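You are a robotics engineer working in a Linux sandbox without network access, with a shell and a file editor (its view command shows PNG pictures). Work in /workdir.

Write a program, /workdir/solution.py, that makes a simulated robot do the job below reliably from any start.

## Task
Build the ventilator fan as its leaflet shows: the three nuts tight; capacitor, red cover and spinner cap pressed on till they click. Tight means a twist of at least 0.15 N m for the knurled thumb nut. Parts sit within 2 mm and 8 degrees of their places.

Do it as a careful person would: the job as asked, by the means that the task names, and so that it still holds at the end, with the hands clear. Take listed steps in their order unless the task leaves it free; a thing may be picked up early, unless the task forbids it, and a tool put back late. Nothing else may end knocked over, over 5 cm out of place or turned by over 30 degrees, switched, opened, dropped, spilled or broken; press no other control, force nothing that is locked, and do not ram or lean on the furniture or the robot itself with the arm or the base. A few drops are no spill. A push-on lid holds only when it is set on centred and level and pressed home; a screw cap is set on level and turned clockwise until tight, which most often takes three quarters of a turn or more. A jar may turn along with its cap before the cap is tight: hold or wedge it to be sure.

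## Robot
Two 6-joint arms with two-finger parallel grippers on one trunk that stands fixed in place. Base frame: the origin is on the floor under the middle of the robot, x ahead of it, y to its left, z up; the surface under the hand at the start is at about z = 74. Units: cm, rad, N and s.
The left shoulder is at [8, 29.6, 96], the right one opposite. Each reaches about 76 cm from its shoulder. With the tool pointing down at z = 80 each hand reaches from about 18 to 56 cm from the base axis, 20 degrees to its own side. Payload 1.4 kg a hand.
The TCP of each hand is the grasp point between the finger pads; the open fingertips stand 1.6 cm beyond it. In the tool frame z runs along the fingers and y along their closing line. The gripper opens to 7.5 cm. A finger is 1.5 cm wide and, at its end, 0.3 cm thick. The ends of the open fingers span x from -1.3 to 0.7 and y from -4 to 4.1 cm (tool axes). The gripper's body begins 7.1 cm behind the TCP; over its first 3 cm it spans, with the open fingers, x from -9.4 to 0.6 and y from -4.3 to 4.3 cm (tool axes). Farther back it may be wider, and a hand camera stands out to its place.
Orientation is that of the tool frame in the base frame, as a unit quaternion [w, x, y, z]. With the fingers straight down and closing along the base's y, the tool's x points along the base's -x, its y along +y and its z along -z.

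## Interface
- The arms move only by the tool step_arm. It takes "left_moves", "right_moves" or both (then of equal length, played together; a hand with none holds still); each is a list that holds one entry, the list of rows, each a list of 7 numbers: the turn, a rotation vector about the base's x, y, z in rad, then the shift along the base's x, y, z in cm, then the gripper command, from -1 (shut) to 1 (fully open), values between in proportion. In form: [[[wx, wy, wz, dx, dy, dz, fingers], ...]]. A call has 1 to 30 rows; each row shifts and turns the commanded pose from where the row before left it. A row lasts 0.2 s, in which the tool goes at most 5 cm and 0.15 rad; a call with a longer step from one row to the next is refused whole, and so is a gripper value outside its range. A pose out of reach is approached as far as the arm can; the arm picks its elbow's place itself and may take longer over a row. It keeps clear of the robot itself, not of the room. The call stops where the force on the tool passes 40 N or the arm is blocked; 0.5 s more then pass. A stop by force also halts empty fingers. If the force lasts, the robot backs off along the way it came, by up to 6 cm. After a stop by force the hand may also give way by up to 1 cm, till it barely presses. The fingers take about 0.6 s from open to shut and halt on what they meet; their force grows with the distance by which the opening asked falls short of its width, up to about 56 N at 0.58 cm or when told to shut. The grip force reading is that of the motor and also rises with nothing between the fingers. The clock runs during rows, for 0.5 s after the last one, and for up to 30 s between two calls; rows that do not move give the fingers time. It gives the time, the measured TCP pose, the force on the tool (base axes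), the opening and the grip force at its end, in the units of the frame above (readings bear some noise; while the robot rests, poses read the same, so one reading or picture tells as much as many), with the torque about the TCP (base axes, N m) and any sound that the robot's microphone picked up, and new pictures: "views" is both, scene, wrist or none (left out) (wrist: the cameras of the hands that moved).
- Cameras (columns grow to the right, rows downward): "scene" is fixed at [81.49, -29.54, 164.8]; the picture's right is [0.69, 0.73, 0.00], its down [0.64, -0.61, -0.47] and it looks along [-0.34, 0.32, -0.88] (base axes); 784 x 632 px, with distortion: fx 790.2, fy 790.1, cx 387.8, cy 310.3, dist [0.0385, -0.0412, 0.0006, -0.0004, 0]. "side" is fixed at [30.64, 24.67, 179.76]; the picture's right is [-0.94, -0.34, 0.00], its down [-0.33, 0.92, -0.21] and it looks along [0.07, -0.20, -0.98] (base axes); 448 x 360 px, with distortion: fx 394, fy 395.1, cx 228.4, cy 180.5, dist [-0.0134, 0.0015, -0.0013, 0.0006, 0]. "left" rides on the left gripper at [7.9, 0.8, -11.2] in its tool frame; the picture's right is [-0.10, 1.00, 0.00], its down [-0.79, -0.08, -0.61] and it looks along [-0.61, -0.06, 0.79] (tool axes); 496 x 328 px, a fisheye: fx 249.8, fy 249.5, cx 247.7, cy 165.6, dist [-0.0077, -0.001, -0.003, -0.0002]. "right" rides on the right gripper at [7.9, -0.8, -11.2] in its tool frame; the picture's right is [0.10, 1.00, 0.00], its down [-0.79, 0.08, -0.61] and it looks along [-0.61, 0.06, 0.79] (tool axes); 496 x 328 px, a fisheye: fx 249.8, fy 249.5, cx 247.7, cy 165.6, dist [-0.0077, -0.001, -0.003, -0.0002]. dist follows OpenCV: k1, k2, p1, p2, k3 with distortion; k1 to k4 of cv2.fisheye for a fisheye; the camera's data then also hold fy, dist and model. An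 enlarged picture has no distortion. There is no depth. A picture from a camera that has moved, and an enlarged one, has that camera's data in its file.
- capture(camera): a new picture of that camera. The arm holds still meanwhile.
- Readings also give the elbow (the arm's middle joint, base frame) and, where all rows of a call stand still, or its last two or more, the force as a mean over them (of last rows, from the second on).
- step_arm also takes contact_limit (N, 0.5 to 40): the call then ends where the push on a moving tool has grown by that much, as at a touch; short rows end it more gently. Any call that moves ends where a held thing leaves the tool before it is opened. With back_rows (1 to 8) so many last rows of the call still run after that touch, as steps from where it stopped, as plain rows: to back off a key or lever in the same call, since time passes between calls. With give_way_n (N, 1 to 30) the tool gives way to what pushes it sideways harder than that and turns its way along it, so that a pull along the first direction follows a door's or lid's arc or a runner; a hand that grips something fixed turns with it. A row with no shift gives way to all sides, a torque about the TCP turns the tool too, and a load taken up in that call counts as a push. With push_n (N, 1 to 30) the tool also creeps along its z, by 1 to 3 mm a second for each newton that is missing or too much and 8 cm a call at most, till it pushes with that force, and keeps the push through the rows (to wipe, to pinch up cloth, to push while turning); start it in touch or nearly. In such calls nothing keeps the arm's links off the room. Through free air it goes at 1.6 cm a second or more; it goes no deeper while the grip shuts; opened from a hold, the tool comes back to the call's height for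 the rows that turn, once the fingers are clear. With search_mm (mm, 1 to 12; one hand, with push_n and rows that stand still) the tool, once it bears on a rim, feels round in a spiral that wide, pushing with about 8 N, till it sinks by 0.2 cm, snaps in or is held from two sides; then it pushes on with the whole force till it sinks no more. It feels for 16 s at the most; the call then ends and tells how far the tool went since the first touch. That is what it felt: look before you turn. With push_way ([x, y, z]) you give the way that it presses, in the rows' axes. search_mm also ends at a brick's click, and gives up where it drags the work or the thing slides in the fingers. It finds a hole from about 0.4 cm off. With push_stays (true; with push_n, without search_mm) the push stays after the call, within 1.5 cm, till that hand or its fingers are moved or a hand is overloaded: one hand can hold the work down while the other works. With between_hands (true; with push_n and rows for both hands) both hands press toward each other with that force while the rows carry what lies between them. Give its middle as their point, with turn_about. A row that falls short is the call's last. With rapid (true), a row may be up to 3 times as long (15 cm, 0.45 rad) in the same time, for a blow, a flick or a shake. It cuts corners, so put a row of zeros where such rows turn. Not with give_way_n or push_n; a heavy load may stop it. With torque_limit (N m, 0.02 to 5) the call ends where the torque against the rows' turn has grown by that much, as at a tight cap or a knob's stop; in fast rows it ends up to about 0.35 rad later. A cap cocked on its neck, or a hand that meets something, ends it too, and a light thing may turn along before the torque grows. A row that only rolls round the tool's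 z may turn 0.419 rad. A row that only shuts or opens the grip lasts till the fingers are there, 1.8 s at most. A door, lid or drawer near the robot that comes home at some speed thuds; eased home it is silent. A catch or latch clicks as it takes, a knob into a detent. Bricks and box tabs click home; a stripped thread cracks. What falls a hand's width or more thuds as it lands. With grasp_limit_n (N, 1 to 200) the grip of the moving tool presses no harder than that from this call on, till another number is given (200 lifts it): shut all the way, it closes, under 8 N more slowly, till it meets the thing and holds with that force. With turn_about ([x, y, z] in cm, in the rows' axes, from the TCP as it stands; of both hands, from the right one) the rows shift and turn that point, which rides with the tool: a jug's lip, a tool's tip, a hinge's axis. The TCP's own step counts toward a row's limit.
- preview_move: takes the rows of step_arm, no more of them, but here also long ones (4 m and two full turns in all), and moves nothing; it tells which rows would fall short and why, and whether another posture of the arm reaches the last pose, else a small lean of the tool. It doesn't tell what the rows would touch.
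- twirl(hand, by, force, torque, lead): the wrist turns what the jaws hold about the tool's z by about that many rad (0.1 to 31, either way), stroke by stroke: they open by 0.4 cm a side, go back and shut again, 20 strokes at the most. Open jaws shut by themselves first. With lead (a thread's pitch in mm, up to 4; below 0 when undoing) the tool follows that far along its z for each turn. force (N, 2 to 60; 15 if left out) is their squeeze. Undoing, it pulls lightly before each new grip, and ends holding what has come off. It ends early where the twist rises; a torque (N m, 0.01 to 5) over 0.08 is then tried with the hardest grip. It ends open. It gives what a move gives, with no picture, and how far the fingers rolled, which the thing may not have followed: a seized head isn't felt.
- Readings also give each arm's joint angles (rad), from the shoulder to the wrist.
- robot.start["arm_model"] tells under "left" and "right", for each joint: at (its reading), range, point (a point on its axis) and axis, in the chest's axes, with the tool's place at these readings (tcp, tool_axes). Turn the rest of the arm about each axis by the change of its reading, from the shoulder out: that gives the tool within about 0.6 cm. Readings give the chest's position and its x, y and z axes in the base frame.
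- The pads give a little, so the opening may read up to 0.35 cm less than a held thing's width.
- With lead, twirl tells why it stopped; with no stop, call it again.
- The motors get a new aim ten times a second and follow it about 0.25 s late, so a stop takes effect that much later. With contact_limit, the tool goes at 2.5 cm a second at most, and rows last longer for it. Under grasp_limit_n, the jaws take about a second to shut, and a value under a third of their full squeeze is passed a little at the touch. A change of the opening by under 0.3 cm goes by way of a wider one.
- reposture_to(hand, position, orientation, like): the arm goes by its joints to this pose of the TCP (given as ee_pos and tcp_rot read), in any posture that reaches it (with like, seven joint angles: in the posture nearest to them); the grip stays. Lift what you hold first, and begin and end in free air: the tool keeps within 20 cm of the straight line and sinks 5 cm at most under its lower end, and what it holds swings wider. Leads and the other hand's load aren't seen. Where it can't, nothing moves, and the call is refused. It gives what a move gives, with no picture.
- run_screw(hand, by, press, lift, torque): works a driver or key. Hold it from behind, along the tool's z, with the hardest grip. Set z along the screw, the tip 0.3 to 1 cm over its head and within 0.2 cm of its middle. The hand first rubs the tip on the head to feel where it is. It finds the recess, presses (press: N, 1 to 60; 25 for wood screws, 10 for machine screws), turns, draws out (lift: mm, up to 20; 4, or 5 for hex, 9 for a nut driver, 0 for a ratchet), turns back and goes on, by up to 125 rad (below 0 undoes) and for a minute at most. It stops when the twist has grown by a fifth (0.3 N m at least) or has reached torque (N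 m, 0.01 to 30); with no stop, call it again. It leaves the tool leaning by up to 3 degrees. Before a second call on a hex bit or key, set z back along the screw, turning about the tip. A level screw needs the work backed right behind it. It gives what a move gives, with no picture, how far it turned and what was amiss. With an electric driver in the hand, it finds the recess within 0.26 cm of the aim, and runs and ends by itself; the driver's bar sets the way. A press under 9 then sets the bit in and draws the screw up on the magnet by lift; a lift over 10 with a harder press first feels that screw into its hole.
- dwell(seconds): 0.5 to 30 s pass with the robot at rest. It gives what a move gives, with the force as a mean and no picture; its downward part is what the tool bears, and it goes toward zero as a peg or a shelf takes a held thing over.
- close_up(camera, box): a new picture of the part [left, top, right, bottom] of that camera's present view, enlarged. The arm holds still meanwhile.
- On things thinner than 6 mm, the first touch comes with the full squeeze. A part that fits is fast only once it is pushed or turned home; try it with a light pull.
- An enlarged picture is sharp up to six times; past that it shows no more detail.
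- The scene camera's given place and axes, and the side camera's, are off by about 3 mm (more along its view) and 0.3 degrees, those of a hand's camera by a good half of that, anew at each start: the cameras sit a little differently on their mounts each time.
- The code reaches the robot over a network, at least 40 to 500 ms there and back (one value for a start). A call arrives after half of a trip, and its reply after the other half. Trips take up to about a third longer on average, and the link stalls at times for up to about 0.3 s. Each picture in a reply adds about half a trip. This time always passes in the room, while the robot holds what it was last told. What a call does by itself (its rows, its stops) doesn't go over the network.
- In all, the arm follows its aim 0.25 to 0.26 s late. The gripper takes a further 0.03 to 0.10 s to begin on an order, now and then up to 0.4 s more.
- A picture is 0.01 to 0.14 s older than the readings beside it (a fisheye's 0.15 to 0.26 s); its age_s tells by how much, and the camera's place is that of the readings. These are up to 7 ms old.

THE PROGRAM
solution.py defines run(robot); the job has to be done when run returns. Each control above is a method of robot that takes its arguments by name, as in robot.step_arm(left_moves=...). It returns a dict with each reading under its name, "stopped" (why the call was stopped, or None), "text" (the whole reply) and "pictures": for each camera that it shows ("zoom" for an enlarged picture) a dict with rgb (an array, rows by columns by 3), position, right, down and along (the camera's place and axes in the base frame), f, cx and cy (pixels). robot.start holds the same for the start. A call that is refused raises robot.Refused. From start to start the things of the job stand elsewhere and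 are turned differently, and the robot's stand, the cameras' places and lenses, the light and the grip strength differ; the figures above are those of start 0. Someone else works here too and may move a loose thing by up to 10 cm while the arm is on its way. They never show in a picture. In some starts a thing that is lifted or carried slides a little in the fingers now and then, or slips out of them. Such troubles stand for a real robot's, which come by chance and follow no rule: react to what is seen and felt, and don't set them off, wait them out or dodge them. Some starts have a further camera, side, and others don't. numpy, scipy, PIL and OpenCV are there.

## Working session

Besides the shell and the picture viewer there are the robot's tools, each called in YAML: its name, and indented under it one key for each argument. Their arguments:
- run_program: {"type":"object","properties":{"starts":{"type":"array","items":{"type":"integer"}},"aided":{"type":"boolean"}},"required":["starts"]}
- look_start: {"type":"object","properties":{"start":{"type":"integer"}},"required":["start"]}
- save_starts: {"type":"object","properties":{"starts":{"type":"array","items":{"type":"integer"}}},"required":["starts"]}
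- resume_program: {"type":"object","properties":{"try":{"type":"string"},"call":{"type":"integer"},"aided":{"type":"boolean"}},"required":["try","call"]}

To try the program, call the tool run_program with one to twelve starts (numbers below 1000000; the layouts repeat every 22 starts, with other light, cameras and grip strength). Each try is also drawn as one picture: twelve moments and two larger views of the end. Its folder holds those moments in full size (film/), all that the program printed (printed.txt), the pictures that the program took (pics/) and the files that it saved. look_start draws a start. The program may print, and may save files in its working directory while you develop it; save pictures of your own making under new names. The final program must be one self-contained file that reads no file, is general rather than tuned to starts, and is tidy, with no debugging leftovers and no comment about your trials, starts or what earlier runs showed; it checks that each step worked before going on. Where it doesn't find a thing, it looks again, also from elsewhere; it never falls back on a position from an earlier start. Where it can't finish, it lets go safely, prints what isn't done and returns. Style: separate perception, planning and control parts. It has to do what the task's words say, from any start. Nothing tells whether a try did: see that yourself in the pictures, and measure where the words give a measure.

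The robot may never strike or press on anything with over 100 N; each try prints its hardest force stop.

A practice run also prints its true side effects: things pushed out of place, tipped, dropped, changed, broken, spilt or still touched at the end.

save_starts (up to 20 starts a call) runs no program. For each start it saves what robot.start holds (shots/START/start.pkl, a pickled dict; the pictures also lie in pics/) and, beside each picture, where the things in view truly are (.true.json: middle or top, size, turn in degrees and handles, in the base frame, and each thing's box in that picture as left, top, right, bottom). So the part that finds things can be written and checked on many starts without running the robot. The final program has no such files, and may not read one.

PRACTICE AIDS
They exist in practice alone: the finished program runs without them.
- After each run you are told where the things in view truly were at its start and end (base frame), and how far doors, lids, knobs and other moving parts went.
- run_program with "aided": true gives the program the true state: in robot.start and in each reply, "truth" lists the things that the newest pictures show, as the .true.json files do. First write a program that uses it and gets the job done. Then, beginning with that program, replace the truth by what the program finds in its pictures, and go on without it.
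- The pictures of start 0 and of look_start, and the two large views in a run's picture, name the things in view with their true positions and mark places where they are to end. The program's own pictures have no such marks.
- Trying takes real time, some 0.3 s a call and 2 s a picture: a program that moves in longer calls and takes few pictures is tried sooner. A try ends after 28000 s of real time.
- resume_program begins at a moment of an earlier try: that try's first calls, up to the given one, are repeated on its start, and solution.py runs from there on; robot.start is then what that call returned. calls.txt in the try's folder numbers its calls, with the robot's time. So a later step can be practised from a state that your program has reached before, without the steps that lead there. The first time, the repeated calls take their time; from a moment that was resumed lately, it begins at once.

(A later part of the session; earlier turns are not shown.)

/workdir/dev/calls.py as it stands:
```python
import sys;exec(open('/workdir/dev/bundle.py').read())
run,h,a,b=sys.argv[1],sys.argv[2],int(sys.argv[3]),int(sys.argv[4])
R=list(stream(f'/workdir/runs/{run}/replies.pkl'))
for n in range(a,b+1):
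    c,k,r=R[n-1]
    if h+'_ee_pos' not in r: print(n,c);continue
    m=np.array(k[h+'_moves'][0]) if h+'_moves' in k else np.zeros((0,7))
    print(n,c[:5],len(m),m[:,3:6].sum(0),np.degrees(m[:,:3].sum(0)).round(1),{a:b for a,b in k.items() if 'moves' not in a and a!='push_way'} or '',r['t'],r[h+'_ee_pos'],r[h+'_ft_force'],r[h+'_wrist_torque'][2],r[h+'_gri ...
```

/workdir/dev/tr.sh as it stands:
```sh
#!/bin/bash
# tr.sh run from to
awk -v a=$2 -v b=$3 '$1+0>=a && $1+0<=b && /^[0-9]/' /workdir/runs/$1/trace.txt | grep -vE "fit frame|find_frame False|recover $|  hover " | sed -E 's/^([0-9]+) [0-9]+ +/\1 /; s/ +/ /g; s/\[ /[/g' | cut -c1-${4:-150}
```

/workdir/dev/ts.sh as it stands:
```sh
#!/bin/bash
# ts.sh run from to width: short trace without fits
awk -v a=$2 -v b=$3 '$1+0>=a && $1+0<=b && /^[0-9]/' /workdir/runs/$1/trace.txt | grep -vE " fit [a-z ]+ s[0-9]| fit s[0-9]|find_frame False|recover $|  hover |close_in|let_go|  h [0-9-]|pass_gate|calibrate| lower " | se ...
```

run_program:
  starts: [220,221,222,223,224,225,230,231,232,233,234,239]

```text
start 220: the program ran to its end; ended at 1337 s after 792 calls; force stops 0; side effects: none; picture: runs/016_start220/film.png
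truly, at the start (base frame, cm): ventilator frame middle [48.7, 5.4, 77.3], turned -85.0 degrees; long distance tube middle [44.1, 23.8, 77.2], turned 116.0 degrees; long distance tube middle [36.3, 39.3, 76.0], turned 39.0 degrees; long distance tube middle [53.5, 38.4, 76.0], turned -97.0 degrees; red-sealed bearing middle [26.8, 1.7, 74.4], turned -151.0 degrees; red-sealed bearing middle [43.9, 40.8, 74.4], turned -86.0 degrees; small wound stator middle [38.8, -34.7, 75.9], turned -81.0 degrees; cage rotor middle [67.2, 35.0, 79.0], turned 93.0 degrees; nylon spacer middle [37.4, 10.3, 74.5], turned -52.0 degrees; three-eared end shield middle [53.1, -19.2, 75.4], turned -81.0 degrees; shaft collar middle [35.9, 16.8, 74.4], turned -13.0 degrees; fan propeller middle [64.9, 3.5, 75.1], turned -87.0 degrees; porcelain fuse carrier middle [38.4, -10.8, 75.0], turned 134.0 degrees; knurled thumb nut middle [55.5, 19.2, 75.9], turned -164.0 degrees; knurled thumb nut middle [49.4, 36.1, 74.7], turned -12.0 degrees; knurled thumb nut middle [69.1, 20.6, 74.7], turned 33.0 degrees
truly, at the end (base frame, cm): ventilator frame middle [35.1, 0.4, 77.3], turned -5.0 degrees; long distance tube middle [34.7, -4.4, 77.4], turned 38.0 degrees; long distance tube middle [39.5, 2.4, 77.4], turned 33.0 degrees; long distance tube middle [31.2, 3.2, 77.4], turned -112.0 degrees; red-sealed bearing middle [35.1, 0.4, 80.0], turned -145.0 degrees; red-sealed bearing middle [35.1, 0.4, 75.6], turned -151.0 degrees; small wound stator middle [35.1, 0.4, 77.5], turned -36.0 degrees; cage rotor middle [35.1, 0.4, 80.2], turned 37.0 degrees; nylon spacer middle [35.1, 0.4, 79.1], turned -87.0 degrees; three-eared end shield middle [35.0, -0.7, 79.6], turned -5.0 degrees; shaft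 collar middle [35.1, 0.4, 81.8], turned -37.0 degrees; fan propeller middle [35.2, 0.2, 83.4], turned -70.0 degrees; porcelain fuse carrier middle [40.4, -5.3, 76.1], turned 176.0 degrees; knurled thumb nut middle [39.5, 2.4, 80.5], turned -94.0 degrees; knurled thumb nut middle [34.7, -4.4, 80.5], turned 171.0 degrees; knurled thumb nut middle [31.2, 3.2, 80.5], turned -26.0 degrees
Setback: the bearing is not where it was.
The fan is built.

start 221: the program ran to its end; ended at 1615 s after 914 calls; force stops 0; side effects: none; picture: runs/016_start221/film.png
truly, at the start (base frame, cm): ventilator frame middle [47.8, -17.6, 77.3], turned 90.0 degrees; long distance tube middle [55.6, 15.2, 77.2], turned 163.0 degrees; long distance tube middle [45.7, 0.5, 76.0], turned 123.0 degrees; long distance tube middle [59.2, 15.4, 77.2], turned -178.0 degrees; red-sealed bearing middle [69.3, 10.7, 74.4], turned 154.0 degrees; red-sealed bearing middle [47.1, 26.6, 75.2], turned 16.0 degrees; small wound stator middle [44.2, -33.2, 75.9], turned -91.0 degrees; cage rotor middle [39.2, 28.0, 79.0], turned -114.0 degrees; nylon spacer middle [43.5, -6.3, 74.5], turned 64.0 degrees; three-eared end shield middle [57.9, -37.3, 75.4], turned 147.0 degrees; shaft collar middle [49.6, 0.8, 74.4], turned -39.0 degrees; fan propeller middle [63.5, -0.3, 75.1], turned -90.0 degrees; porcelain fuse carrier middle [36.5, 15.8, 75.0], turned -173.0 degrees; knurled thumb nut middle [51.7, -3.5, 74.7], turned -175.0 degrees; knurled thumb nut middle [54.2, 4.6, 74.7], turned 139.0 degrees; knurled thumb nut middle [34.9, 2.7, 74.7], turned 112.0 degrees
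truly, at the end (base frame, cm): ventilator frame middle [33.6, -0.9, 77.3], turned 90.0 degrees; long distance tube middle [31.2, 3.2, 77.4], turned 30.0 degrees; long distance tube middle [38.4, -1.0, 77.4], turned 83.0 degrees; long distance tube middle [31.2, -5.1, 77.4], turned 92.0 degrees; red-sealed bearing middle [33.6, -0.9, 75.6], turned 114.0 degrees; red-sealed bearing middle [33.6, -0.9, 80.0], turned -108.0 degrees; small wound stator middle [33.6, -0.9, 77.5], turned -60.0 degrees; cage rotor middle [33.6, -0.9, 80.2], turned -170.0 degrees; nylon spacer middle [33.6, -0.9, 79.1], turned 84.0 degrees; three-eared end shield middle [33.1, -1.8, 79.6], turned -30.0 degrees; shaft collar middle [33.6, -0.9, 81.8], turned -160.0 degrees; fan propeller middle [33.7, -1.1, 83.4], turned -64.0 degrees; porcelain fuse carrier middle [38.8, 4.8, 76.1], turned 90.0 degrees; knurled thumb nut middle [31.2, 3.2, 80.5], turned 110.0 degrees; knurled thumb nut middle [31.2, -5.1, 80.5], turned -96.0 degrees; knurled thumb nut middle [38.4, -0.9, 80.5], turned 31.0 degrees
The fan is built.

start 222: the program ran to its end; ended at 1568 s after 990 calls; force stops 0; side effects: vf propeller is still touched; picture: runs/016_start222/film.png
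truly, at the start (base frame, cm): ventilator frame middle [49.3, -3.0, 77.3], turned -90.0 degrees; long distance tube middle [59.7, 15.8, 77.2], turned -170.0 degrees; long distance tube middle [56.6, 10.9, 76.0], turned 125.0 degrees; long distance tube middle [37.7, 3.4, 76.0], turned -55.0 degrees; red-sealed bearing middle [31.6, -1.0, 74.4], turned -130.0 degrees; red-sealed bearing middle [31.5, 5.9, 74.4], turned -71.0 degrees; small wound stator middle [38.3, -31.7, 75.9], turned -7.0 degrees; cage rotor middle [49.6, 32.6, 79.0], turned 19.0 degrees; nylon spacer middle [71.8, 31.3, 74.5], turned -111.0 degrees; three-eared end shield middle [50.0, -23.0, 75.4], turned 97.0 degrees; shaft collar middle [61.5, 31.4, 74.4], turned -27.0 degrees; fan propeller middle [64.4, -3.7, 75.1], turned -4.0 degrees; porcelain fuse carrier middle [37.7, 24.5, 75.0], turned -124.0 degrees; knurled thumb nut middle [43.0, 16.1, 75.9], turned 26.0 degrees; knurled thumb nut middle [54.9, 34.9, 74.7], turned -27.0 degrees; knurled thumb nut middle [43.4, 30.5, 74.7], turned -144.0 degrees
truly, at the end (base frame, cm): ventilator frame middle [32.1, -8.2, 77.3], turned -31.0 degrees; long distance tube middle [29.8, -4.0, 77.4], turned 96.0 degrees; long distance tube middle [37.0, -8.3, 77.4], turned -135.0 degrees; long distance tube middle [29.7, -12.4, 77.4], turned -46.0 degrees; red-sealed bearing middle [32.2, -8.3, 80.0], turned 149.0 degrees; red-sealed bearing middle [32.2, -8.2, 75.6], turned -81.0 degrees; small wound stator middle [32.2, -8.2, 77.5], turned 13.0 degrees; cage rotor middle [32.2, -8.2, 80.2], turned -2.0 degrees; three-eared end shield middle [33.3, -8.3, 79.6], turned 89.0 degrees; shaft collar middle [32.2, -8.3, 81.8], turned -128.0 degrees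; fan propeller middle [21.3, 30.2, 103.4], turned -1.0 degrees; porcelain fuse carrier middle [34.5, -15.7, 76.1], turned 149.0 degrees; knurled thumb nut middle [29.8, -4.0, 80.5], turned -52.0 degrees; knurled thumb nut middle [29.7, -12.4, 80.5], turned -129.0 degrees; knurled thumb nut middle [36.9, -8.3, 80.5], turned 120.0 degrees; spinner cap middle [20.5, 30.1, 105.3], turned -123.0 degrees
Setback: the tube is not where it was.
The fan is built.

start 223: the program ran to its end; ended at 716 s after 404 calls; force stops 0; side effects: none; picture: runs/016_start223/film.png
truly, at the start (base frame, cm): ventilator frame middle [49.7, -12.4, 77.3], turned 90.0 degrees; long distance tube middle [43.6, 0.5, 76.0], turned -127.0 degrees; long distance tube middle [45.8, 37.8, 74.6], turned 157.0 degrees; long distance tube middle [61.5, -21.7, 76.0], turned 167.0 degrees; red-sealed bearing middle [47.1, 8.5, 75.6], turned 116.0 degrees; red-sealed bearing middle [50.9, 2.5, 74.4], turned -55.0 degrees; small wound stator middle [29.0, -14.2, 75.9], turned -23.0 degrees; cage rotor middle [61.4, 31.5, 75.6], turned 4.0 degrees; nylon spacer middle [61.0, -16.5, 74.5], turned 8.0 degrees; three-eared end shield middle [60.6, -30.5, 75.4], turned -77.0 degrees; shaft collar middle [64.4, 4.6, 74.4], turned 22.0 degrees; fan propeller middle [65.3, -5.2, 75.1], turned -90.0 degrees; porcelain fuse carrier middle [38.9, 14.7, 76.2], turned -49.0 degrees; knurled thumb nut middle [36.0, 2.3, 74.7], turned 58.0 degrees; knurled thumb nut middle [68.8, 11.9, 74.7], turned 67.0 degrees; knurled thumb nut middle [55.1, 29.2, 74.7], turned 171.0 degrees
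truly, at the end (base frame, cm): ventilator frame middle [32.7, -0.8, 77.3], turned 70.0 degrees; long distance tube middle [37.2, -2.4, 77.4], turned -167.0 degrees; long distance tube middle [40.8, 42.0, 74.6], turned -30.0 degrees; long distance tube middle [31.9, 3.9, 77.4], turned -113.0 degrees; red-sealed bearing middle [47.1, 8.5, 75.6], turned 116.0 degrees; red-sealed bearing middle [50.9, 2.5, 74.4], turned -55.0 degrees; small wound stator middle [29.0, -14.2, 75.9], turned -23.0 degrees; cage rotor middle [61.4, 31.5, 75.6], turned 4.0 degrees; nylon spacer middle [61.0, -16.5, 74.5], turned 8.0 degrees; three-eared end shield middle [60.6, -30.5, 75.4], turned -77.0 degrees; shaft collar middle [64.4, 4.6, 74.4], turned 22.0 degrees; fan propeller middle [65.3, -5.2, 75.1], turned -90.0 degrees; porcelain fuse carrier middle [39.6, 3.0, 76.1], turned -110.0 degrees; knurled thumb nut middle [34.5, -21.9, 74.7], turned 28.0 degrees; knurled thumb nut middle [68.8, 11.9, 74.7], turned 67.0 degrees; knurled thumb nut middle [55.1, 29.2, 74.7], turned 171.0 degrees
Setback: no way to take the tube.
Setback: no way to take the tube.
Setback: no way to take the tube.
Setback: no way to take the tube.
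Setback: no way to take the tube.
Setback: no way to take the tube.
Setback: no way to take the tube.
Setback: no way to take the tube.
Setback: no way to take the tube.
Setback: no way to take the tube.
Not done: tube, bearing, stator, rotor, nylon spacer, bearing, end shield, nut, nut, nut, collar, propeller, spinner cap.

start 224: the program ran to its end; ended at 1330 s after 830 calls; force stops 0; side effects: none; picture: runs/016_start224/film.png
truly, at the start (base frame, cm): ventilator frame middle [30.5, -7.2, 77.3], turned 106.0 degrees; long distance tube middle [39.0, 5.4, 76.0], turned 56.0 degrees; long distance tube middle [57.8, -14.0, 76.0], turned 124.0 degrees; long distance tube middle [45.4, -17.7, 76.0], turned -65.0 degrees; red-sealed bearing middle [51.9, 1.2, 74.4], turned 89.0 degrees; red-sealed bearing middle [47.9, 0.4, 74.4], turned 175.0 degrees; small wound stator middle [35.5, -30.3, 75.9], turned 22.0 degrees; cage rotor middle [67.7, 8.3, 79.0], turned 2.0 degrees; nylon spacer middle [33.3, 7.6, 74.5], turned -23.0 degrees; three-eared end shield middle [60.7, -32.2, 75.4], turned -168.0 degrees; shaft collar middle [39.8, 26.4, 74.4], turned 148.0 degrees; fan propeller middle [65.3, -5.3, 75.1], turned -90.0 degrees; porcelain fuse carrier middle [36.1, 19.3, 75.0], turned -114.0 degrees; knurled thumb nut middle [51.1, 18.7, 75.9], turned 37.0 degrees; knurled thumb nut middle [52.5, -12.9, 74.7], turned -65.0 degrees; knurled thumb nut middle [50.5, 8.0, 75.9], turned -116.0 degrees
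truly, at the end (base frame, cm): ventilator frame middle [35.7, -3.8, 77.3], turned -175.0 degrees; long distance tube middle [31.8, -6.5, 77.4], turned 21.0 degrees; long distance tube middle [40.1, -5.8, 77.4], turned -13.0 degrees; long distance tube middle [35.3, 1.0, 77.4], turned 1.0 degrees; red-sealed bearing middle [35.8, -3.8, 80.0], turned -13.0 degrees; red-sealed bearing middle [35.8, -3.8, 75.6], turned 88.0 degrees; small wound stator middle [35.7, -3.9, 77.5], turned 104.0 degrees; cage rotor middle [35.8, -3.8, 80.2], turned -28.0 degrees; nylon spacer middle [35.8, -3.9, 79.1], turned -38.0 degrees; three-eared end shield middle [35.7, -2.7, 79.6], turned -175.0 degrees; shaft collar middle [35.8, -3.9, 81.8], turned 112.0 degrees; fan propeller middle [35.9, -4.1, 83.4], turned -69.0 degrees; porcelain fuse carrier middle [29.6, 0.7, 76.3], turned -175.0 degrees; knurled thumb nut middle [31.8, -6.6, 80.5], turned -64.0 degrees; knurled thumb nut middle [35.3, 1.0, 80.5], turned -83.0 degrees; knurled thumb nut middle [40.1, -5.9, 80.5], turned 171.0 degrees
Setback: the fuse carrier is not where it was.
Setback: the fuse carrier does not sit right.
Setback: the fuse carrier does not sit right.
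Setback: the end shield is not where it was.
The fan is built.

start 225: the program ran to its end; ended at 1676 s after 901 calls; force stops 0; side effects: none; picture: runs/016_start225/film.png
truly, at the start (base frame, cm): ventilator frame middle [44.6, -4.4, 77.3], turned 36.0 degrees; long distance tube middle [60.3, 8.5, 76.0], turned 165.0 degrees; long distance tube middle [36.6, 32.0, 76.0], turned 29.0 degrees; long distance tube middle [70.6, 26.8, 76.0], turned 81.0 degrees; red-sealed bearing middle [30.1, 0.9, 74.4], turned -93.0 degrees; red-sealed bearing middle [32.2, 19.2, 74.4], turned -51.0 degrees; small wound stator middle [48.9, -29.2, 75.9], turned 87.0 degrees; cage rotor middle [49.4, 32.7, 79.0], turned 173.0 degrees; nylon spacer middle [42.8, 26.1, 75.7], turned 124.0 degrees; three-eared end shield middle [64.3, -14.4, 75.4], turned -82.0 degrees; shaft collar middle [62.0, 33.0, 74.4], turned 156.0 degrees; fan propeller middle [65.3, -0.2, 75.1], turned -90.0 degrees; porcelain fuse carrier middle [61.6, 27.2, 76.2], turned -114.0 degrees; knurled thumb nut middle [54.4, 15.6, 75.9], turned 139.0 degrees; knurled thumb nut middle [37.8, 15.6, 74.7], turned -137.0 degrees; knurled thumb nut middle [38.4, -19.3, 74.7], turned 180.0 degrees
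truly, at the end (base frame, cm): ventilator frame middle [33.2, 0.9, 77.3], turned -23.0 degrees; long distance tube middle [38.0, 1.5, 77.4], turned 161.0 degrees; long distance tube middle [31.3, -3.5, 77.4], turned -63.0 degrees; long distance tube middle [30.3, 4.8, 77.4], turned 44.0 degrees; red-sealed bearing middle [33.3, 0.9, 80.0], turned -107.0 degrees; red-sealed bearing middle [33.2, 0.9, 75.6], turned -74.0 degrees; small wound stator middle [33.2, 0.9, 77.5], turned 124.0 degrees; cage rotor middle [33.2, 0.9, 80.2], turned 129.0 degrees; nylon spacer middle [33.2, 0.9, 79.1], turned 90.0 degrees; three-eared end shield middle [32.8, -0.1, 79.6], turned -23.0 degrees; shaft collar middle [33.3, 0.9, 81.8], turned 175.0 degrees; fan propeller middle [33.3, 0.7, 83.4], turned -68.0 degrees; porcelain fuse carrier middle [36.5, -6.1, 76.1], turned 157.0 degrees; knurled thumb nut middle [38.0, 1.5, 80.5], turned -162.0 degrees; knurled thumb nut middle [30.3, 4.8, 80.5], turned 133.0 degrees; knurled thumb nut middle [31.3, -3.5, 80.5], turned -165.0 degrees
Setback: the collar is not where it was.
The fan is built.

start 230: the program ran to its end; ended at 1445 s after 821 calls; force stops 0; side effects: none; picture: runs/016_start230/film.png
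truly, at the start (base frame, cm): ventilator frame middle [46.6, 0.2, 77.3], turned -23.0 degrees; long distance tube middle [36.0, 29.4, 76.0], turned -146.0 degrees; long distance tube middle [62.5, 30.1, 76.0], turned 170.0 degrees; long distance tube middle [60.5, 35.4, 76.0], turned -151.0 degrees; red-sealed bearing middle [30.6, 13.3, 74.4], turned -112.0 degrees; red-sealed bearing middle [69.8, 11.6, 74.4], turned 160.0 degrees; small wound stator middle [37.5, -17.4, 75.9], turned -121.0 degrees; cage rotor middle [50.6, 27.4, 80.2], turned 156.0 degrees; nylon spacer middle [54.1, 40.1, 74.5], turned -94.0 degrees; three-eared end shield middle [53.4, -23.4, 75.4], turned -9.0 degrees; shaft collar middle [39.4, 13.5, 75.6], turned -87.0 degrees; fan propeller middle [65.0, 1.5, 75.1], turned -90.0 degrees; porcelain fuse carrier middle [54.9, 31.4, 75.2], turned -73.0 degrees; knurled thumb nut middle [40.3, 28.5, 75.9], turned -156.0 degrees; knurled thumb nut middle [47.9, 33.4, 74.7], turned 177.0 degrees; knurled thumb nut middle [37.0, 22.5, 74.7], turned 86.0 degrees
truly, at the end (base frame, cm): ventilator frame middle [33.6, 0.0, 77.3], turned -23.0 degrees; long distance tube middle [31.7, -4.4, 77.4], turned 120.0 degrees; long distance tube middle [30.7, 3.8, 77.4], turned 77.0 degrees; long distance tube middle [38.3, 0.6, 77.4], turned 178.0 degrees; red-sealed bearing middle [33.6, 0.0, 75.6], turned -124.0 degrees; red-sealed bearing middle [33.6, 0.0, 80.0], turned 136.0 degrees; small wound stator middle [33.6, 0.0, 77.5], turned -104.0 degrees; cage rotor middle [33.6, 0.0, 80.2], turned 113.0 degrees; nylon spacer middle [33.6, 0.0, 79.1], turned -146.0 degrees; three-eared end shield middle [33.2, -1.0, 79.6], turned -23.0 degrees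; shaft collar middle [33.6, 0.0, 81.8], turned -109.0 degrees; fan propeller middle [33.7, -0.2, 83.4], turned -57.0 degrees; porcelain fuse carrier middle [36.9, -7.0, 76.1], turned 158.0 degrees; knurled thumb nut middle [30.7, 3.8, 80.5], turned 116.0 degrees; knurled thumb nut middle [31.7, -4.4, 80.5], turned 32.0 degrees; knurled thumb nut middle [38.3, 0.6, 80.5], turned 47.0 degrees
The fan is built.

start 231: the program ran to its end; ended at 1520 s after 944 calls; force stops 0; side effects: none; picture: runs/016_start231/film.png
truly, at the start (base frame, cm): ventilator frame middle [49.3, -8.0, 77.3], turned -90.0 degrees; long distance tube middle [65.5, 18.2, 77.2], turned -106.0 degrees; long distance tube middle [53.0, 6.0, 76.0], turned -170.0 degrees; long distance tube middle [46.3, 30.6, 76.0], turned 157.0 degrees; red-sealed bearing middle [50.7, 21.4, 75.6], turned 28.0 degrees; red-sealed bearing middle [33.9, -6.1, 74.4], turned 67.0 degrees; small wound stator middle [35.7, -22.2, 75.9], turned 146.0 degrees; cage rotor middle [32.1, 12.2, 79.0], turned 90.0 degrees; nylon spacer middle [32.4, 8.0, 74.5], turned 99.0 degrees; three-eared end shield middle [54.5, -35.3, 75.4], turned 145.0 degrees; shaft collar middle [41.3, 3.4, 74.4], turned -33.0 degrees; fan propeller middle [65.3, -5.0, 75.1], turned -89.0 degrees; porcelain fuse carrier middle [68.3, 10.0, 74.6], turned 81.0 degrees; knurled thumb nut middle [64.9, 4.0, 74.7], turned -153.0 degrees; knurled thumb nut middle [34.5, 26.7, 74.7], turned -1.0 degrees; knurled thumb nut middle [60.4, 27.2, 74.7], turned 52.0 degrees
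truly, at the end (base frame, cm): ventilator frame middle [33.0, -4.2, 77.3], turned -30.0 degrees; long distance tube middle [30.6, -0.1, 77.4], turned -148.0 degrees; long distance tube middle [37.8, -4.3, 77.4], turned 80.0 degrees; long distance tube middle [30.6, -8.4, 77.4], turned 46.0 degrees; red-sealed bearing middle [33.0, -4.3, 80.0], turned -15.0 degrees; red-sealed bearing middle [33.0, -4.2, 75.6], turned 78.0 degrees; small wound stator middle [33.0, -4.3, 77.5], turned 145.0 degrees; cage rotor middle [33.0, -4.3, 80.2], turned 79.0 degrees; nylon spacer middle [33.0, -4.3, 79.1], turned 89.0 degrees; three-eared end shield middle [32.4, -3.3, 79.6], turned -150.0 degrees; shaft collar middle [33.0, -4.3, 81.8], turned -41.0 degrees; fan propeller middle [33.0, -4.5, 83.4], turned -85.0 degrees; porcelain fuse carrier middle [35.4, -11.6, 76.1], turned 150.0 degrees; knurled thumb nut middle [30.6, 0.0, 80.5], turned 141.0 degrees; knurled thumb nut middle [30.6, -8.4, 80.5], turned -135.0 degrees; knurled thumb nut middle [37.8, -4.3, 80.5], turned 117.0 degrees
Setback: no good grip on the fuse carrier.
Setback: no good grip on the fuse carrier.
Setback: no good grip on the fuse carrier.
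The fan is built.

start 232: the program ran to its end; ended at 1901 s after 998 calls; force stops 0; side effects: none; picture: runs/016_start232/film.png
truly, at the start (base frame, cm): ventilator frame middle [49.2, -0.9, 77.3], turned -179.0 degrees; long distance tube middle [33.5, 18.1, 76.0], turned -19.0 degrees; long distance tube middle [52.6, 22.5, 77.2], turned 140.0 degrees; long distance tube middle [36.1, 30.3, 76.0], turned -97.0 degrees; red-sealed bearing middle [27.9, 22.7, 74.4], turned 67.0 degrees; red-sealed bearing middle [36.8, 35.0, 74.4], turned -8.0 degrees; small wound stator middle [28.6, 1.2, 75.9], turned 102.0 degrees; cage rotor middle [44.6, 40.7, 79.0], turned -69.0 degrees; nylon spacer middle [53.6, 42.6, 74.5], turned 6.0 degrees; three-eared end shield middle [58.1, -21.3, 75.4], turned -5.0 degrees; shaft collar middle [62.9, 18.8, 75.6], turned 102.0 degrees; fan propeller middle [65.3, 4.7, 75.1], turned -90.0 degrees; porcelain fuse carrier middle [68.9, 16.1, 75.0], turned 19.0 degrees; knurled thumb nut middle [53.4, 10.2, 74.7], turned 162.0 degrees; knurled thumb nut middle [31.8, 10.7, 74.7], turned 104.0 degrees; knurled thumb nut middle [45.5, 15.6, 74.7], turned -118.0 degrees
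truly, at the end (base frame, cm): ventilator frame middle [34.2, 0.3, 77.3], turned -179.0 degrees; long distance tube middle [30.1, -2.1, 77.4], turned -58.0 degrees; long distance tube middle [38.4, -2.0, 77.4], turned 100.0 degrees; long distance tube middle [34.1, 5.1, 77.4], turned -168.0 degrees; red-sealed bearing middle [34.2, 0.3, 75.6], turned 48.0 degrees; red-sealed bearing middle [34.3, 0.3, 80.0], turned -57.0 degrees; small wound stator middle [34.3, 0.3, 77.5], turned 123.0 degrees; cage rotor middle [34.2, 0.3, 80.2], turned -139.0 degrees; nylon spacer middle [34.3, 0.3, 79.1], turned -16.0 degrees; three-eared end shield middle [34.3, 1.4, 79.6], turned -179.0 degrees; shaft collar middle [34.2, 0.3, 81.8], turned 74.0 degrees; fan propeller middle [34.3, 0.1, 83.4], turned -83.0 degrees; porcelain fuse carrier middle [28.4, 5.4, 76.1], turned 1.0 degrees; knurled thumb nut middle [38.4, -2.0, 80.5], turned -170.0 degrees; knurled thumb nut middle [34.2, 5.1, 80.5], turned 101.0 degrees; knurled thumb nut middle [30.1, -2.1, 80.5], turned 150.0 degrees
Setback: the end shield does not go in.
Setback: the end shield slipped out of the fingers.
CRASH py", line 2028, in send
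    reply = self.link.call("step_arm", **{f"{self.side}_moves": [moves]}, **options)
  File "solution.py", line 2777, in _recorded
    if r.get('t',0)>LIMIT[0]: raise RuntimeError('time cap')
                              ^^^^^^^^^^^^^^^^^^^^^^^^^^^^^^
RuntimeError: time cap

start 233: the program ran to its end; ended at 587 s after 307 calls; force stops 0; side effects: none; picture: runs/016_start233/film.png
truly, at the start (base frame, cm): ventilator frame middle [50.0, -6.6, 77.3], turned -89.0 degrees; long distance tube middle [38.4, 1.7, 76.0], turned -144.0 degrees; long distance tube middle [62.7, 29.6, 76.0], turned 5.0 degrees; long distance tube middle [42.7, 4.6, 76.0], turned -10.0 degrees; red-sealed bearing middle [33.1, 2.6, 74.4], turned -163.0 degrees; red-sealed bearing middle [72.9, 18.0, 74.4], turned -6.0 degrees; small wound stator middle [24.0, -16.0, 75.9], turned 83.0 degrees; cage rotor middle [38.0, -6.4, 79.0], turned 61.0 degrees; nylon spacer middle [62.6, 4.0, 74.5], turned 170.0 degrees; three-eared end shield middle [50.4, -36.2, 75.4], turned -155.0 degrees; shaft collar middle [24.2, -4.1, 74.4], turned 154.0 degrees; fan propeller middle [65.3, -5.3, 75.1], turned -90.0 degrees; porcelain fuse carrier middle [59.4, 21.2, 76.2], turned -167.0 degrees; knurled thumb nut middle [56.5, 7.8, 75.9], turned 97.0 degrees; knurled thumb nut middle [53.2, 26.6, 74.7], turned -64.0 degrees; knurled thumb nut middle [41.2, 15.3, 75.9], turned 79.0 degrees
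truly, at the end (base frame, cm): ventilator frame middle [50.0, -6.6, 77.3], turned -89.0 degrees; long distance tube middle [45.3, -6.7, 77.4], turned 176.0 degrees; long distance tube middle [62.7, 29.6, 76.0], turned 5.0 degrees; long distance tube middle [52.5, -10.7, 77.4], turned 131.0 degrees; red-sealed bearing middle [33.1, 2.6, 74.4], turned -163.0 degrees; red-sealed bearing middle [72.9, 18.0, 74.4], turned -6.0 degrees; small wound stator middle [24.0, -16.0, 75.9], turned 83.0 degrees; cage rotor middle [38.0, -6.4, 79.0], turned 61.0 degrees; nylon spacer middle [62.6, 4.0, 74.5], turned 170.0 degrees; three-eared end shield middle [50.4, -36.2, 75.4], turned -155.0 degrees; shaft collar middle [24.2, -4.1, 74.4], turned 154.0 degrees; fan propeller middle [65.3, -5.3, 75.1], turned -90.0 degrees; porcelain fuse carrier middle [44.9, -12.5, 76.1], turned 90.0 degrees; knurled thumb nut middle [56.5, 7.8, 75.9], turned 97.0 degrees; knurled thumb nut middle [53.2, 26.6, 74.7], turned -64.0 degrees; knurled thumb nut middle [41.2, 15.3, 75.9], turned 79.0 degrees
Setback: no way to take the tube.
Setback: no way to take the tube.
Setback: no way to take the tube.
Setback: no way to take the tube.
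Setback: no way to take the tube.
Setback: no way to take the tube.
Setback: no way to take the tube.
Setback: no way to take the tube.
Setback: no way to take the tube.
Setback: no way to take the tube.
Not done: tube, bearing, stator, rotor, nylon spacer, bearing, end shield, nut, nut, nut, collar, propeller, spinner cap.

start 234: the program ran to its end; ended at 829 s after 481 calls; force stops 1, the hardest at 40 N; side effects: none; picture: runs/016_start234/film.png
truly, at the start (base frame, cm): ventilator frame middle [34.7, -4.1, 77.3], turned 96.0 degrees; long distance tube middle [47.8, 10.4, 77.2], turned 143.0 degrees; long distance tube middle [46.1, 26.0, 76.0], turned 180.0 degrees; long distance tube middle [69.8, 11.2, 76.0], turned 139.0 degrees; red-sealed bearing middle [58.9, 9.0, 75.6], turned 132.0 degrees; small wound stator middle [55.3, -23.1, 75.9], turned -168.0 degrees; cage rotor middle [40.1, 25.4, 79.0], turned 83.0 degrees; nylon spacer middle [53.6, -13.6, 74.5], turned 9.0 degrees; three-eared end shield middle [42.3, -34.9, 75.4], turned -75.0 degrees; shaft collar middle [50.0, 27.9, 74.4], turned 115.0 degrees; fan propeller middle [60.7, -3.1, 75.1], turned -15.0 degrees; porcelain fuse carrier middle [69.9, 16.2, 75.0], turned 137.0 degrees; knurled thumb nut middle [35.3, 20.2, 74.7], turned 24.0 degrees; knurled thumb nut middle [63.6, 18.8, 75.9], turned 47.0 degrees; knurled thumb nut middle [62.9, 24.9, 74.7], turned -60.0 degrees; spinner cap middle [48.7, -5.0, 74.9], turned 47.0 degrees
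truly, at the end (base frame, cm): ventilator frame middle [35.3, -0.3, 77.3], turned 156.0 degrees; long distance tube middle [37.3, 4.0, 77.4], turned 78.0 degrees; long distance tube middle [30.5, -0.9, 77.4], turned -174.0 degrees; long distance tube middle [38.1, -4.3, 77.4], turned 105.0 degrees; red-sealed bearing middle [77.0, 12.0, 74.4], turned 70.0 degrees; red-sealed bearing middle [35.3, -0.4, 75.6], turned 110.0 degrees; small wound stator middle [35.3, -0.3, 77.5], turned -21.0 degrees; cage rotor middle [35.3, -0.4, 80.2], turned 40.0 degrees; nylon spacer middle [35.3, -0.4, 79.1], turned 115.0 degrees; three-eared end shield middle [42.3, -34.9, 75.4], turned -75.0 degrees; shaft collar middle [50.0, 27.9, 74.4], turned 115.0 degrees; fan propeller middle [60.7, -3.1, 75.1], turned -15.0 degrees; porcelain fuse carrier middle [32.2, 6.8, 76.1], turned 155.0 degrees; knurled thumb nut middle [35.3, 20.2, 74.7], turned 24.0 degrees; knurled thumb nut middle [63.6, 18.8, 75.9], turned 47.0 degrees; knurled thumb nut middle [62.9, 24.9, 74.7], turned -60.0 degrees
Setback: the fingers do not get to the red cover.
Setback: the fingers missed the red cover.
Setback: the fingers do not get to the red cover.
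Setback: no way to take the bearing.
Setback: no way to take the bearing.
Setback: no way to take the bearing.
Setback: no way to take the bearing.
Setback: no way to take the bearing.
Setback: no way to take the bearing.
Setback: no way to take the bearing.
Setback: no way to take the bearing.
Setback: no way to take the bearing.
Setback: no way to take the bearing.
Not done: bearing, end shield, nut, nut, nut, collar, propeller, spinner cap.

start 239: the program ran to its end; ended at 1152 s after 699 calls; force stops 0; side effects: none; picture: runs/016_start239/film.png
truly, at the start (base frame, cm): ventilator frame middle [49.3, -8.0, 77.3], turned -90.0 degrees; long distance tube middle [37.7, 3.2, 76.0], turned 121.0 degrees; long distance tube middle [64.5, 17.5, 77.2], turned -94.0 degrees; long distance tube middle [51.0, 7.9, 77.2], turned -12.0 degrees; red-sealed bearing middle [33.1, 8.9, 74.4], turned 24.0 degrees; red-sealed bearing middle [54.3, 4.1, 74.4], turned 92.0 degrees; small wound stator middle [47.3, -25.5, 75.9], turned 103.0 degrees; cage rotor middle [69.0, 16.9, 79.0], turned 109.0 degrees; nylon spacer middle [39.4, 8.6, 75.7], turned 131.0 degrees; three-eared end shield middle [63.1, -28.9, 75.4], turned -162.0 degrees; shaft collar middle [44.6, 26.3, 74.4], turned 21.0 degrees; fan propeller middle [65.0, -5.1, 75.1], turned -86.0 degrees; porcelain fuse carrier middle [69.2, 9.3, 74.6], turned -82.0 degrees; knurled thumb nut middle [37.6, -13.6, 74.7], turned -57.0 degrees; knurled thumb nut middle [43.8, 4.1, 74.7], turned 6.0 degrees; knurled thumb nut middle [35.4, 23.2, 74.7], turned -15.0 degrees
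truly, at the end (base frame, cm): ventilator frame middle [46.6, -24.3, 80.8], turned -107.0 degrees; long distance tube middle [42.1, -22.8, 80.9], turned 42.0 degrees; long distance tube middle [50.1, -21.0, 80.9], turned 141.0 degrees; long distance tube middle [47.7, -28.9, 80.9], turned -94.0 degrees; red-sealed bearing middle [46.6, -24.3, 79.1], turned -91.0 degrees; red-sealed bearing middle [54.3, 4.1, 74.4], turned 92.0 degrees; small wound stator middle [47.3, -25.5, 75.9], turned 103.0 degrees; cage rotor middle [69.0, 16.9, 79.0], turned 109.0 degrees; nylon spacer middle [39.4, 8.6, 75.7], turned 131.0 degrees; three-eared end shield middle [63.1, -28.9, 75.4], turned -162.0 degrees; shaft collar middle [44.6, 26.3, 74.4], turned 21.0 degrees; fan propeller middle [65.0, -5.1, 75.1], turned -86.0 degrees; porcelain fuse carrier middle [39.9, -28.3, 79.6], turned -107.0 degrees; knurled thumb nut middle [37.6, -13.6, 74.7], turned -57.0 degrees; knurled thumb nut middle [43.8, 4.1, 74.7], turned 6.0 degrees; knurled thumb nut middle [35.4, 23.2, 74.7], turned -15.0 degrees
Setback: the stator is not where it was.
Setback: the stator is not to be found.
Setback: the stator is not where it was.
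Setback: the stator is not to be found.
Setback: the stator is not where it was.
Setback: the stator is not to be found.
Setback: the stator is not where it was.
Setback: the stator is not to be found.
Setback: the stator is not to be found.
Setback: the stator is not to be found.
Not done: stator, rotor, nylon spacer, bearing, end shield, nut, nut, nut, collar, propeller, spinner cap.
```

```bash
cd /workdir; dev/ts.sh 016_start239 60 400 140 | grep -v "ROOM\| room " | head -90
```

```text
60 held w2.04 [0.05 0.04 0.04 0.03 -0.02 0. ]
60 put_down R [35. -21.5 74. ]
68 take Siting R frame[48.9 -7.5 74. ] cost 0.5 tilt5 w6.7 o7.5
80 held w6.66 [0.02 -0.03 0. 0. -0. 0.01]
80 put_down R [31. -4. 74.]
88 fit step:capacitor
88 take Errand R capacitor[65.8 -17.8 74. ] cost 1.2 tilt39 w2.5 o4.1
99 held w2.35 [0.08 0.02 0.13 -0.01 -0.02 -0. ]
99 put_down R [45.5 -36.5 74. ]
107 take Fitting R capacitor[45.6 -36.6 74. ] cost 0.0 tilt0 w2.5 o4.1
116 held w2.35 [-0.01 0. -0.17 -0. 0. 0. ]
116 set_in Fitting R capacitor[45.1 -36.3 75.2] cost 0.0 tilt0 w2.5 o4.1
124 push 14 2.40
125 !! step_arm None heard: snap
126 z 78.48 F [0.9, 2.2, 8.2]
126 press_in -> True
130 misfit -> -0.00 0.02
130 secure -> True
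130 DONE capacitor cpu 22
130 fit step:fuse carrier
130 take Moving L carrier[67.7 9.6 74.5] T89 cost 7.2 tilt44 w2.8 o4.4
141 held w2.71 [0. -0.17 0.02 -0. 0. 0. ]
141 put_down L [39.36 -17.51 74.67]
150 take Errand R carrier[39.5 -17.6 74.6] T89 cost 5.5 tilt54 w2.4 o4.0
164 held w2.28 [-0.01 0.08 -0.13 0. -0.02 0. ]
164 put_down R [38. -29. 73.94]
172 reconsider carrier[38. -29.1 73.9]
175 search R [37.96 -29.13 74.95] 5.26 [fuse carrier] -> [carrier[37.9 -29.2 73.9]]
175 take Fitting R carrier[37.9 -29.2 73.9] cost 1.7 tilt0 w1.2 o2.8
184 held w1.06 [0.17 0.01 -0.07 -0. 0.04 0.01]
184 set_in Fitting R carrier[37.9 -29.1 75.3] cost 1.8 tilt0 w1.2 o2.8
192 wiggle 6
193 wiggle 9
208 misfit -> 0.08 0.01
208 secure -> True
208 DONE fuse carrier cpu 30
208 fit step:red cover
208 take Fitting R cover[54.8 -39.9 73.9] cost 1.0 tilt0 w2.9 o4.5
216 held w2.81 [-0.19 0.03 -0.17 0.01 0.02 0. ]
216 set_in Fitting R cover[54.6 -39.8 74.7] cost 1.0 tilt0 w2.9 o4.5
226 push 14 2.40
227 !! step_arm None heard: snap
228 z 77.04 F [0.2, -3.4, 6.2]
228 press_in -> True
232 misfit -> 0.03 0.05
232 secure -> True
232 DONE red cover cpu 31
232 fit step:tube
232 take Fitting R tube[37.1 4.1 74. ] cost 0.3 tilt0 w1.2 o2.8
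240 held w1.08 [0.07 0.11 0.05 0. 0. 0. ]
240 set_in Fitting R tube[37.2 3.6 74.8] cost 0.3 tilt0 w1.2 o2.8
257 misfit -> -0.03 0.00
257 secure -> True
257 DONE tube cpu 33
257 fit step:tube
257 take Fitting L tube[50.6 8.8 75.2] cost 1.0 tilt0 w1.2 o2.8
268 held w1.07 [0.06 -0.1 -0. -0.01 0.01 0. ]
268 set_in Fitting L tube[50.1 8.3 76.1] cost 1.0 tilt0 w1.2 o2.8
276 wiggle 6
278 wiggle 6
280 wiggle 6
286 misfit -> -0.00 0.00
286 secure -> True
286 DONE tube cpu 34
286 fit step:tube
286 take Errand L tube[64.2 18.4 75.2] cost 1.7 tilt29 w1.2 o2.8
297 held w1.07 [-0.07 -0.06 -0.42 -0. -0.03 -0. ]
297 put_down L [41. 35.5 74. ]
306 take Fitting L tube[41.2 35.5 74. ] cost 0.3 tilt0 w1.2 o2.8
314 held w1.08 [-0.12 -0.05 -0.09 0.01 -0. -0. ]
314 set_in Fitting L tube[40.9 35.4 75.3] cost 0.3 tilt0 w1.2 o2.8
330 misfit -> -0.01 0.03
330 secure -> True
330 DONE tube cpu 37
330 fit step:bearing
330 take Fitting R bearing[32.4 9.8 74. ] cost 2.7 tilt0 w2.4 o4.0
340 held w2.28 [-0.09 0.31 -0.04 -0.03 -0.02 0. ]
340 set_in Fitting R bearing[32.7 9.5 75.1] cost 2.7 tilt0 w2.4 o4.0
353 misfit -> 0.00 0.00
353 secure -> True
353 DONE bearing cpu 42
353 fit step:stator
353 take Fitting R stator[47.1 -24.6 74. ] cost 1.2 tilt0 w6.0 o7.5
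355 SETBACK the stator is not where it was
357 fit step:stator
357 reconsider stator[47.1 -24.6 74. ]
359 search R [47.1 -24.62 75.91] 7.90 [stator] -> []
361 search R [47.1 -24.62 75.91] 13 [stator] -> []
363 search R [47.1 -24.62 75.91] 7.90 [stator] -> []
365 search R [47.1 -24.62 75.91] 13 [stator] -> []
```

View /workdir/runs/016_start220/film.png

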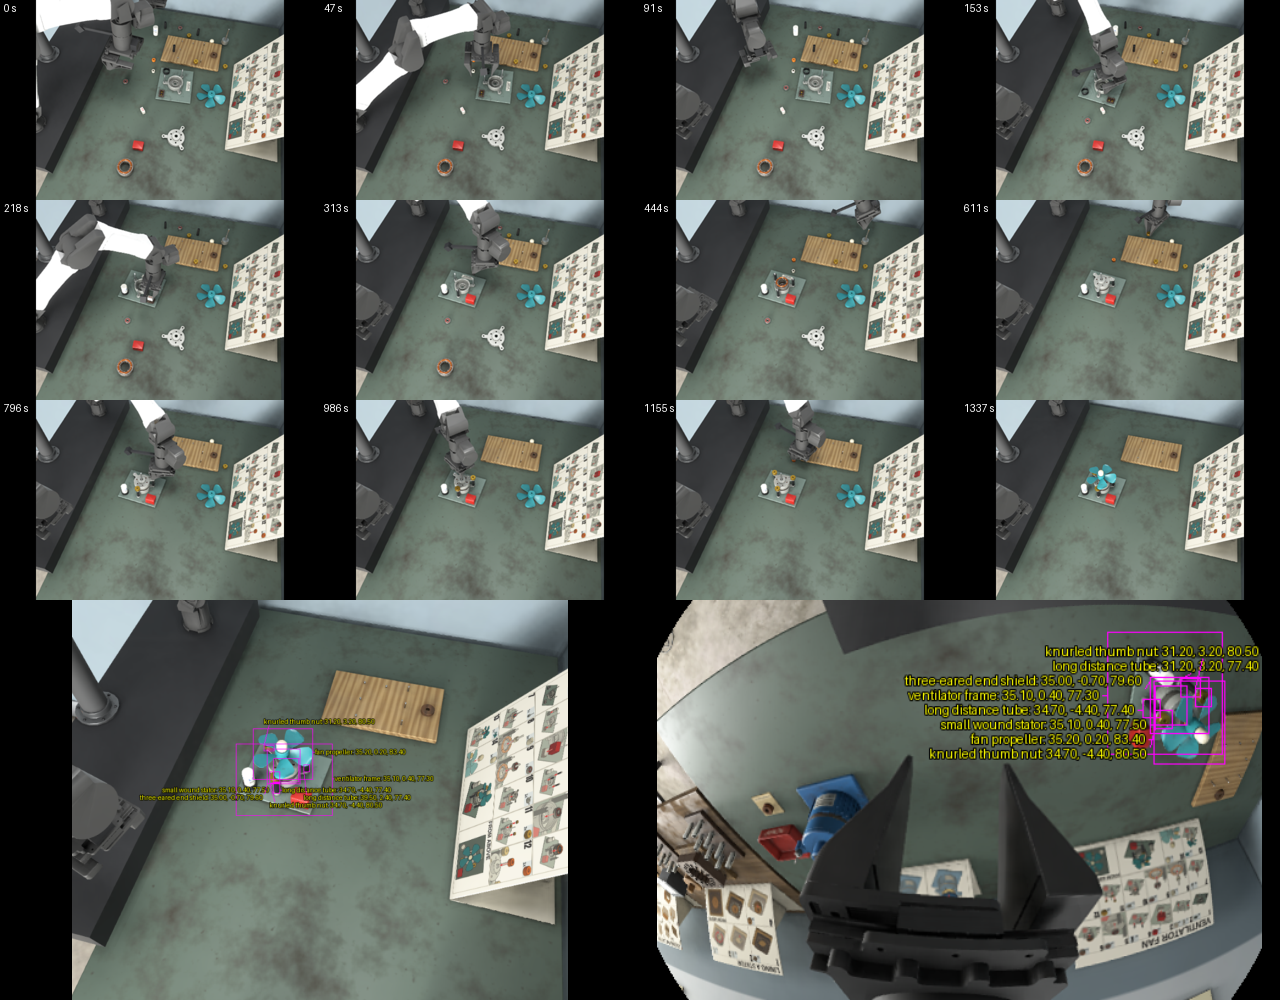

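```bash
cd /workdir; export OPENBLAS_NUM_THREADS=1; dev/tr.sh 016_start239 340 356 150; python dev/calls.py 016_start239 right 346 356 | cut -c1-160; python dev/see2.py 4 239:352 239:353 239:355 239:359; cat dev/see2.py
```

```text
340 fit bearing s0.42 sh0.93 d [0.07 -0.18 0.04] [2.1 0.8 0. ] chi3
340 held w2.28 [-0.09 0.31 -0.04 -0.03 -0.02 0. ]
340 set_in Fitting R bearing[32.7 9.5 75.1] cost 2.7 tilt0 w2.4 o4.0
341 pass_gate 0.59 0.50
342 fit bearing s0.46 sh0.92 d [-0.04 -0.06 0.11] [-0.7 0.7 -0. ] chi1
348 close_in 5 [0.02 0.07 0.08] 0.3
349 lower 0.50 -> True
349 h 0.56 F [-0.8, 0.1, 3.3]
349 let_go R
353 fit bearing s0.51 sh0.85 d [-0.01 0.04 0. ] [-0.2 -0.1 -0. ] chi0
353 misfit -> 0.00 0.00
353 secure -> True
353 DONE bearing cpu 42
353 fit step:stator
353 take Fitting R stator[47.1 -24.6 74. ] cost 1.2 tilt0 w6.0 o7.5
355 fit stator s0.11 sh1.00 d [0.61 -0.43 0. ] [-0. 0. 0.] chi8
355 SETBACK the stator is not where it was
346 step_ 3 [-0.01 -0.04 -0.51] [-0.  0. -0.]  580.5 [32.2, -5.06, 78.63] [0.5, 0.3, 0.9] 0.01 2.28 
347 step_ 3 [-0.06 -0.09 -0.3 ] [-0.  0. -0.]  581.9 [32.08, -5.2, 78.29] [0.5, 0.3, 0.6] -0.03 2.28 
348 step_ 3 [-0.01  0.03 -0.3 ] [-0.  0.  0.]  583.3 [32.05, -5.28, 77.9] [-0.4, 0.0, 0.9] 0.0 2.28 
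349 step_ 3 [-0.01 -0.01 -0.69] [-0.  0.  0.]  584.7 [32.08, -5.25, 77.64] [-0.8, 0.1, 3.3] 0.01 2.28 
350 step_ 2 [0. 0. 0.] [0. 0. 0.]  585.9 [31.98, -5.17, 77.62] [-1.4, 0.2, 3.6] 0.05 2.8 
351 step_ 4 [0.2  0.07 2.68] [-0.2 -0.3  0. ]  587.5 [32.17, -5.17, 79.24] [1.4, 2.0, -2.1] -0.05 2.77 
352 close_up
353 close_up
354 step_ 15 [ 15.19 -20.01   1.56] [  0.9  -0.5 -40.5]  592.6 [48.26, -25.45, 83.09] [6.9, -0.5, 8.4] -0.06 6.27 
355 close_up
356 step_ 9 [0.03 0.   7.56] [-0.  0. -0.]  595.7 [47.75, -25.23, 86.13] [-3.2, -0.9, -10.5] 0.02 6.29 
exec(open('/workdir/dev/see.py').read().split("if __name__")[0])
ims=[];labs=[]
for a in sys.argv[2:]:
    run,ns=a.split(':');run=[r for r in sorted(os.listdir('/workdir/runs')) if r.endswith('_start'+run)][-1];P=picfiles(run)
    for n in ns.split(','): ims.append(cv2.imread(P[int(n)])[...,::-1]);labs.append(run.split('start')[1]+':'+n)
cols=int(sys.argv[1]);sheet(ims,'see',cols,1280//cols,labs)
```

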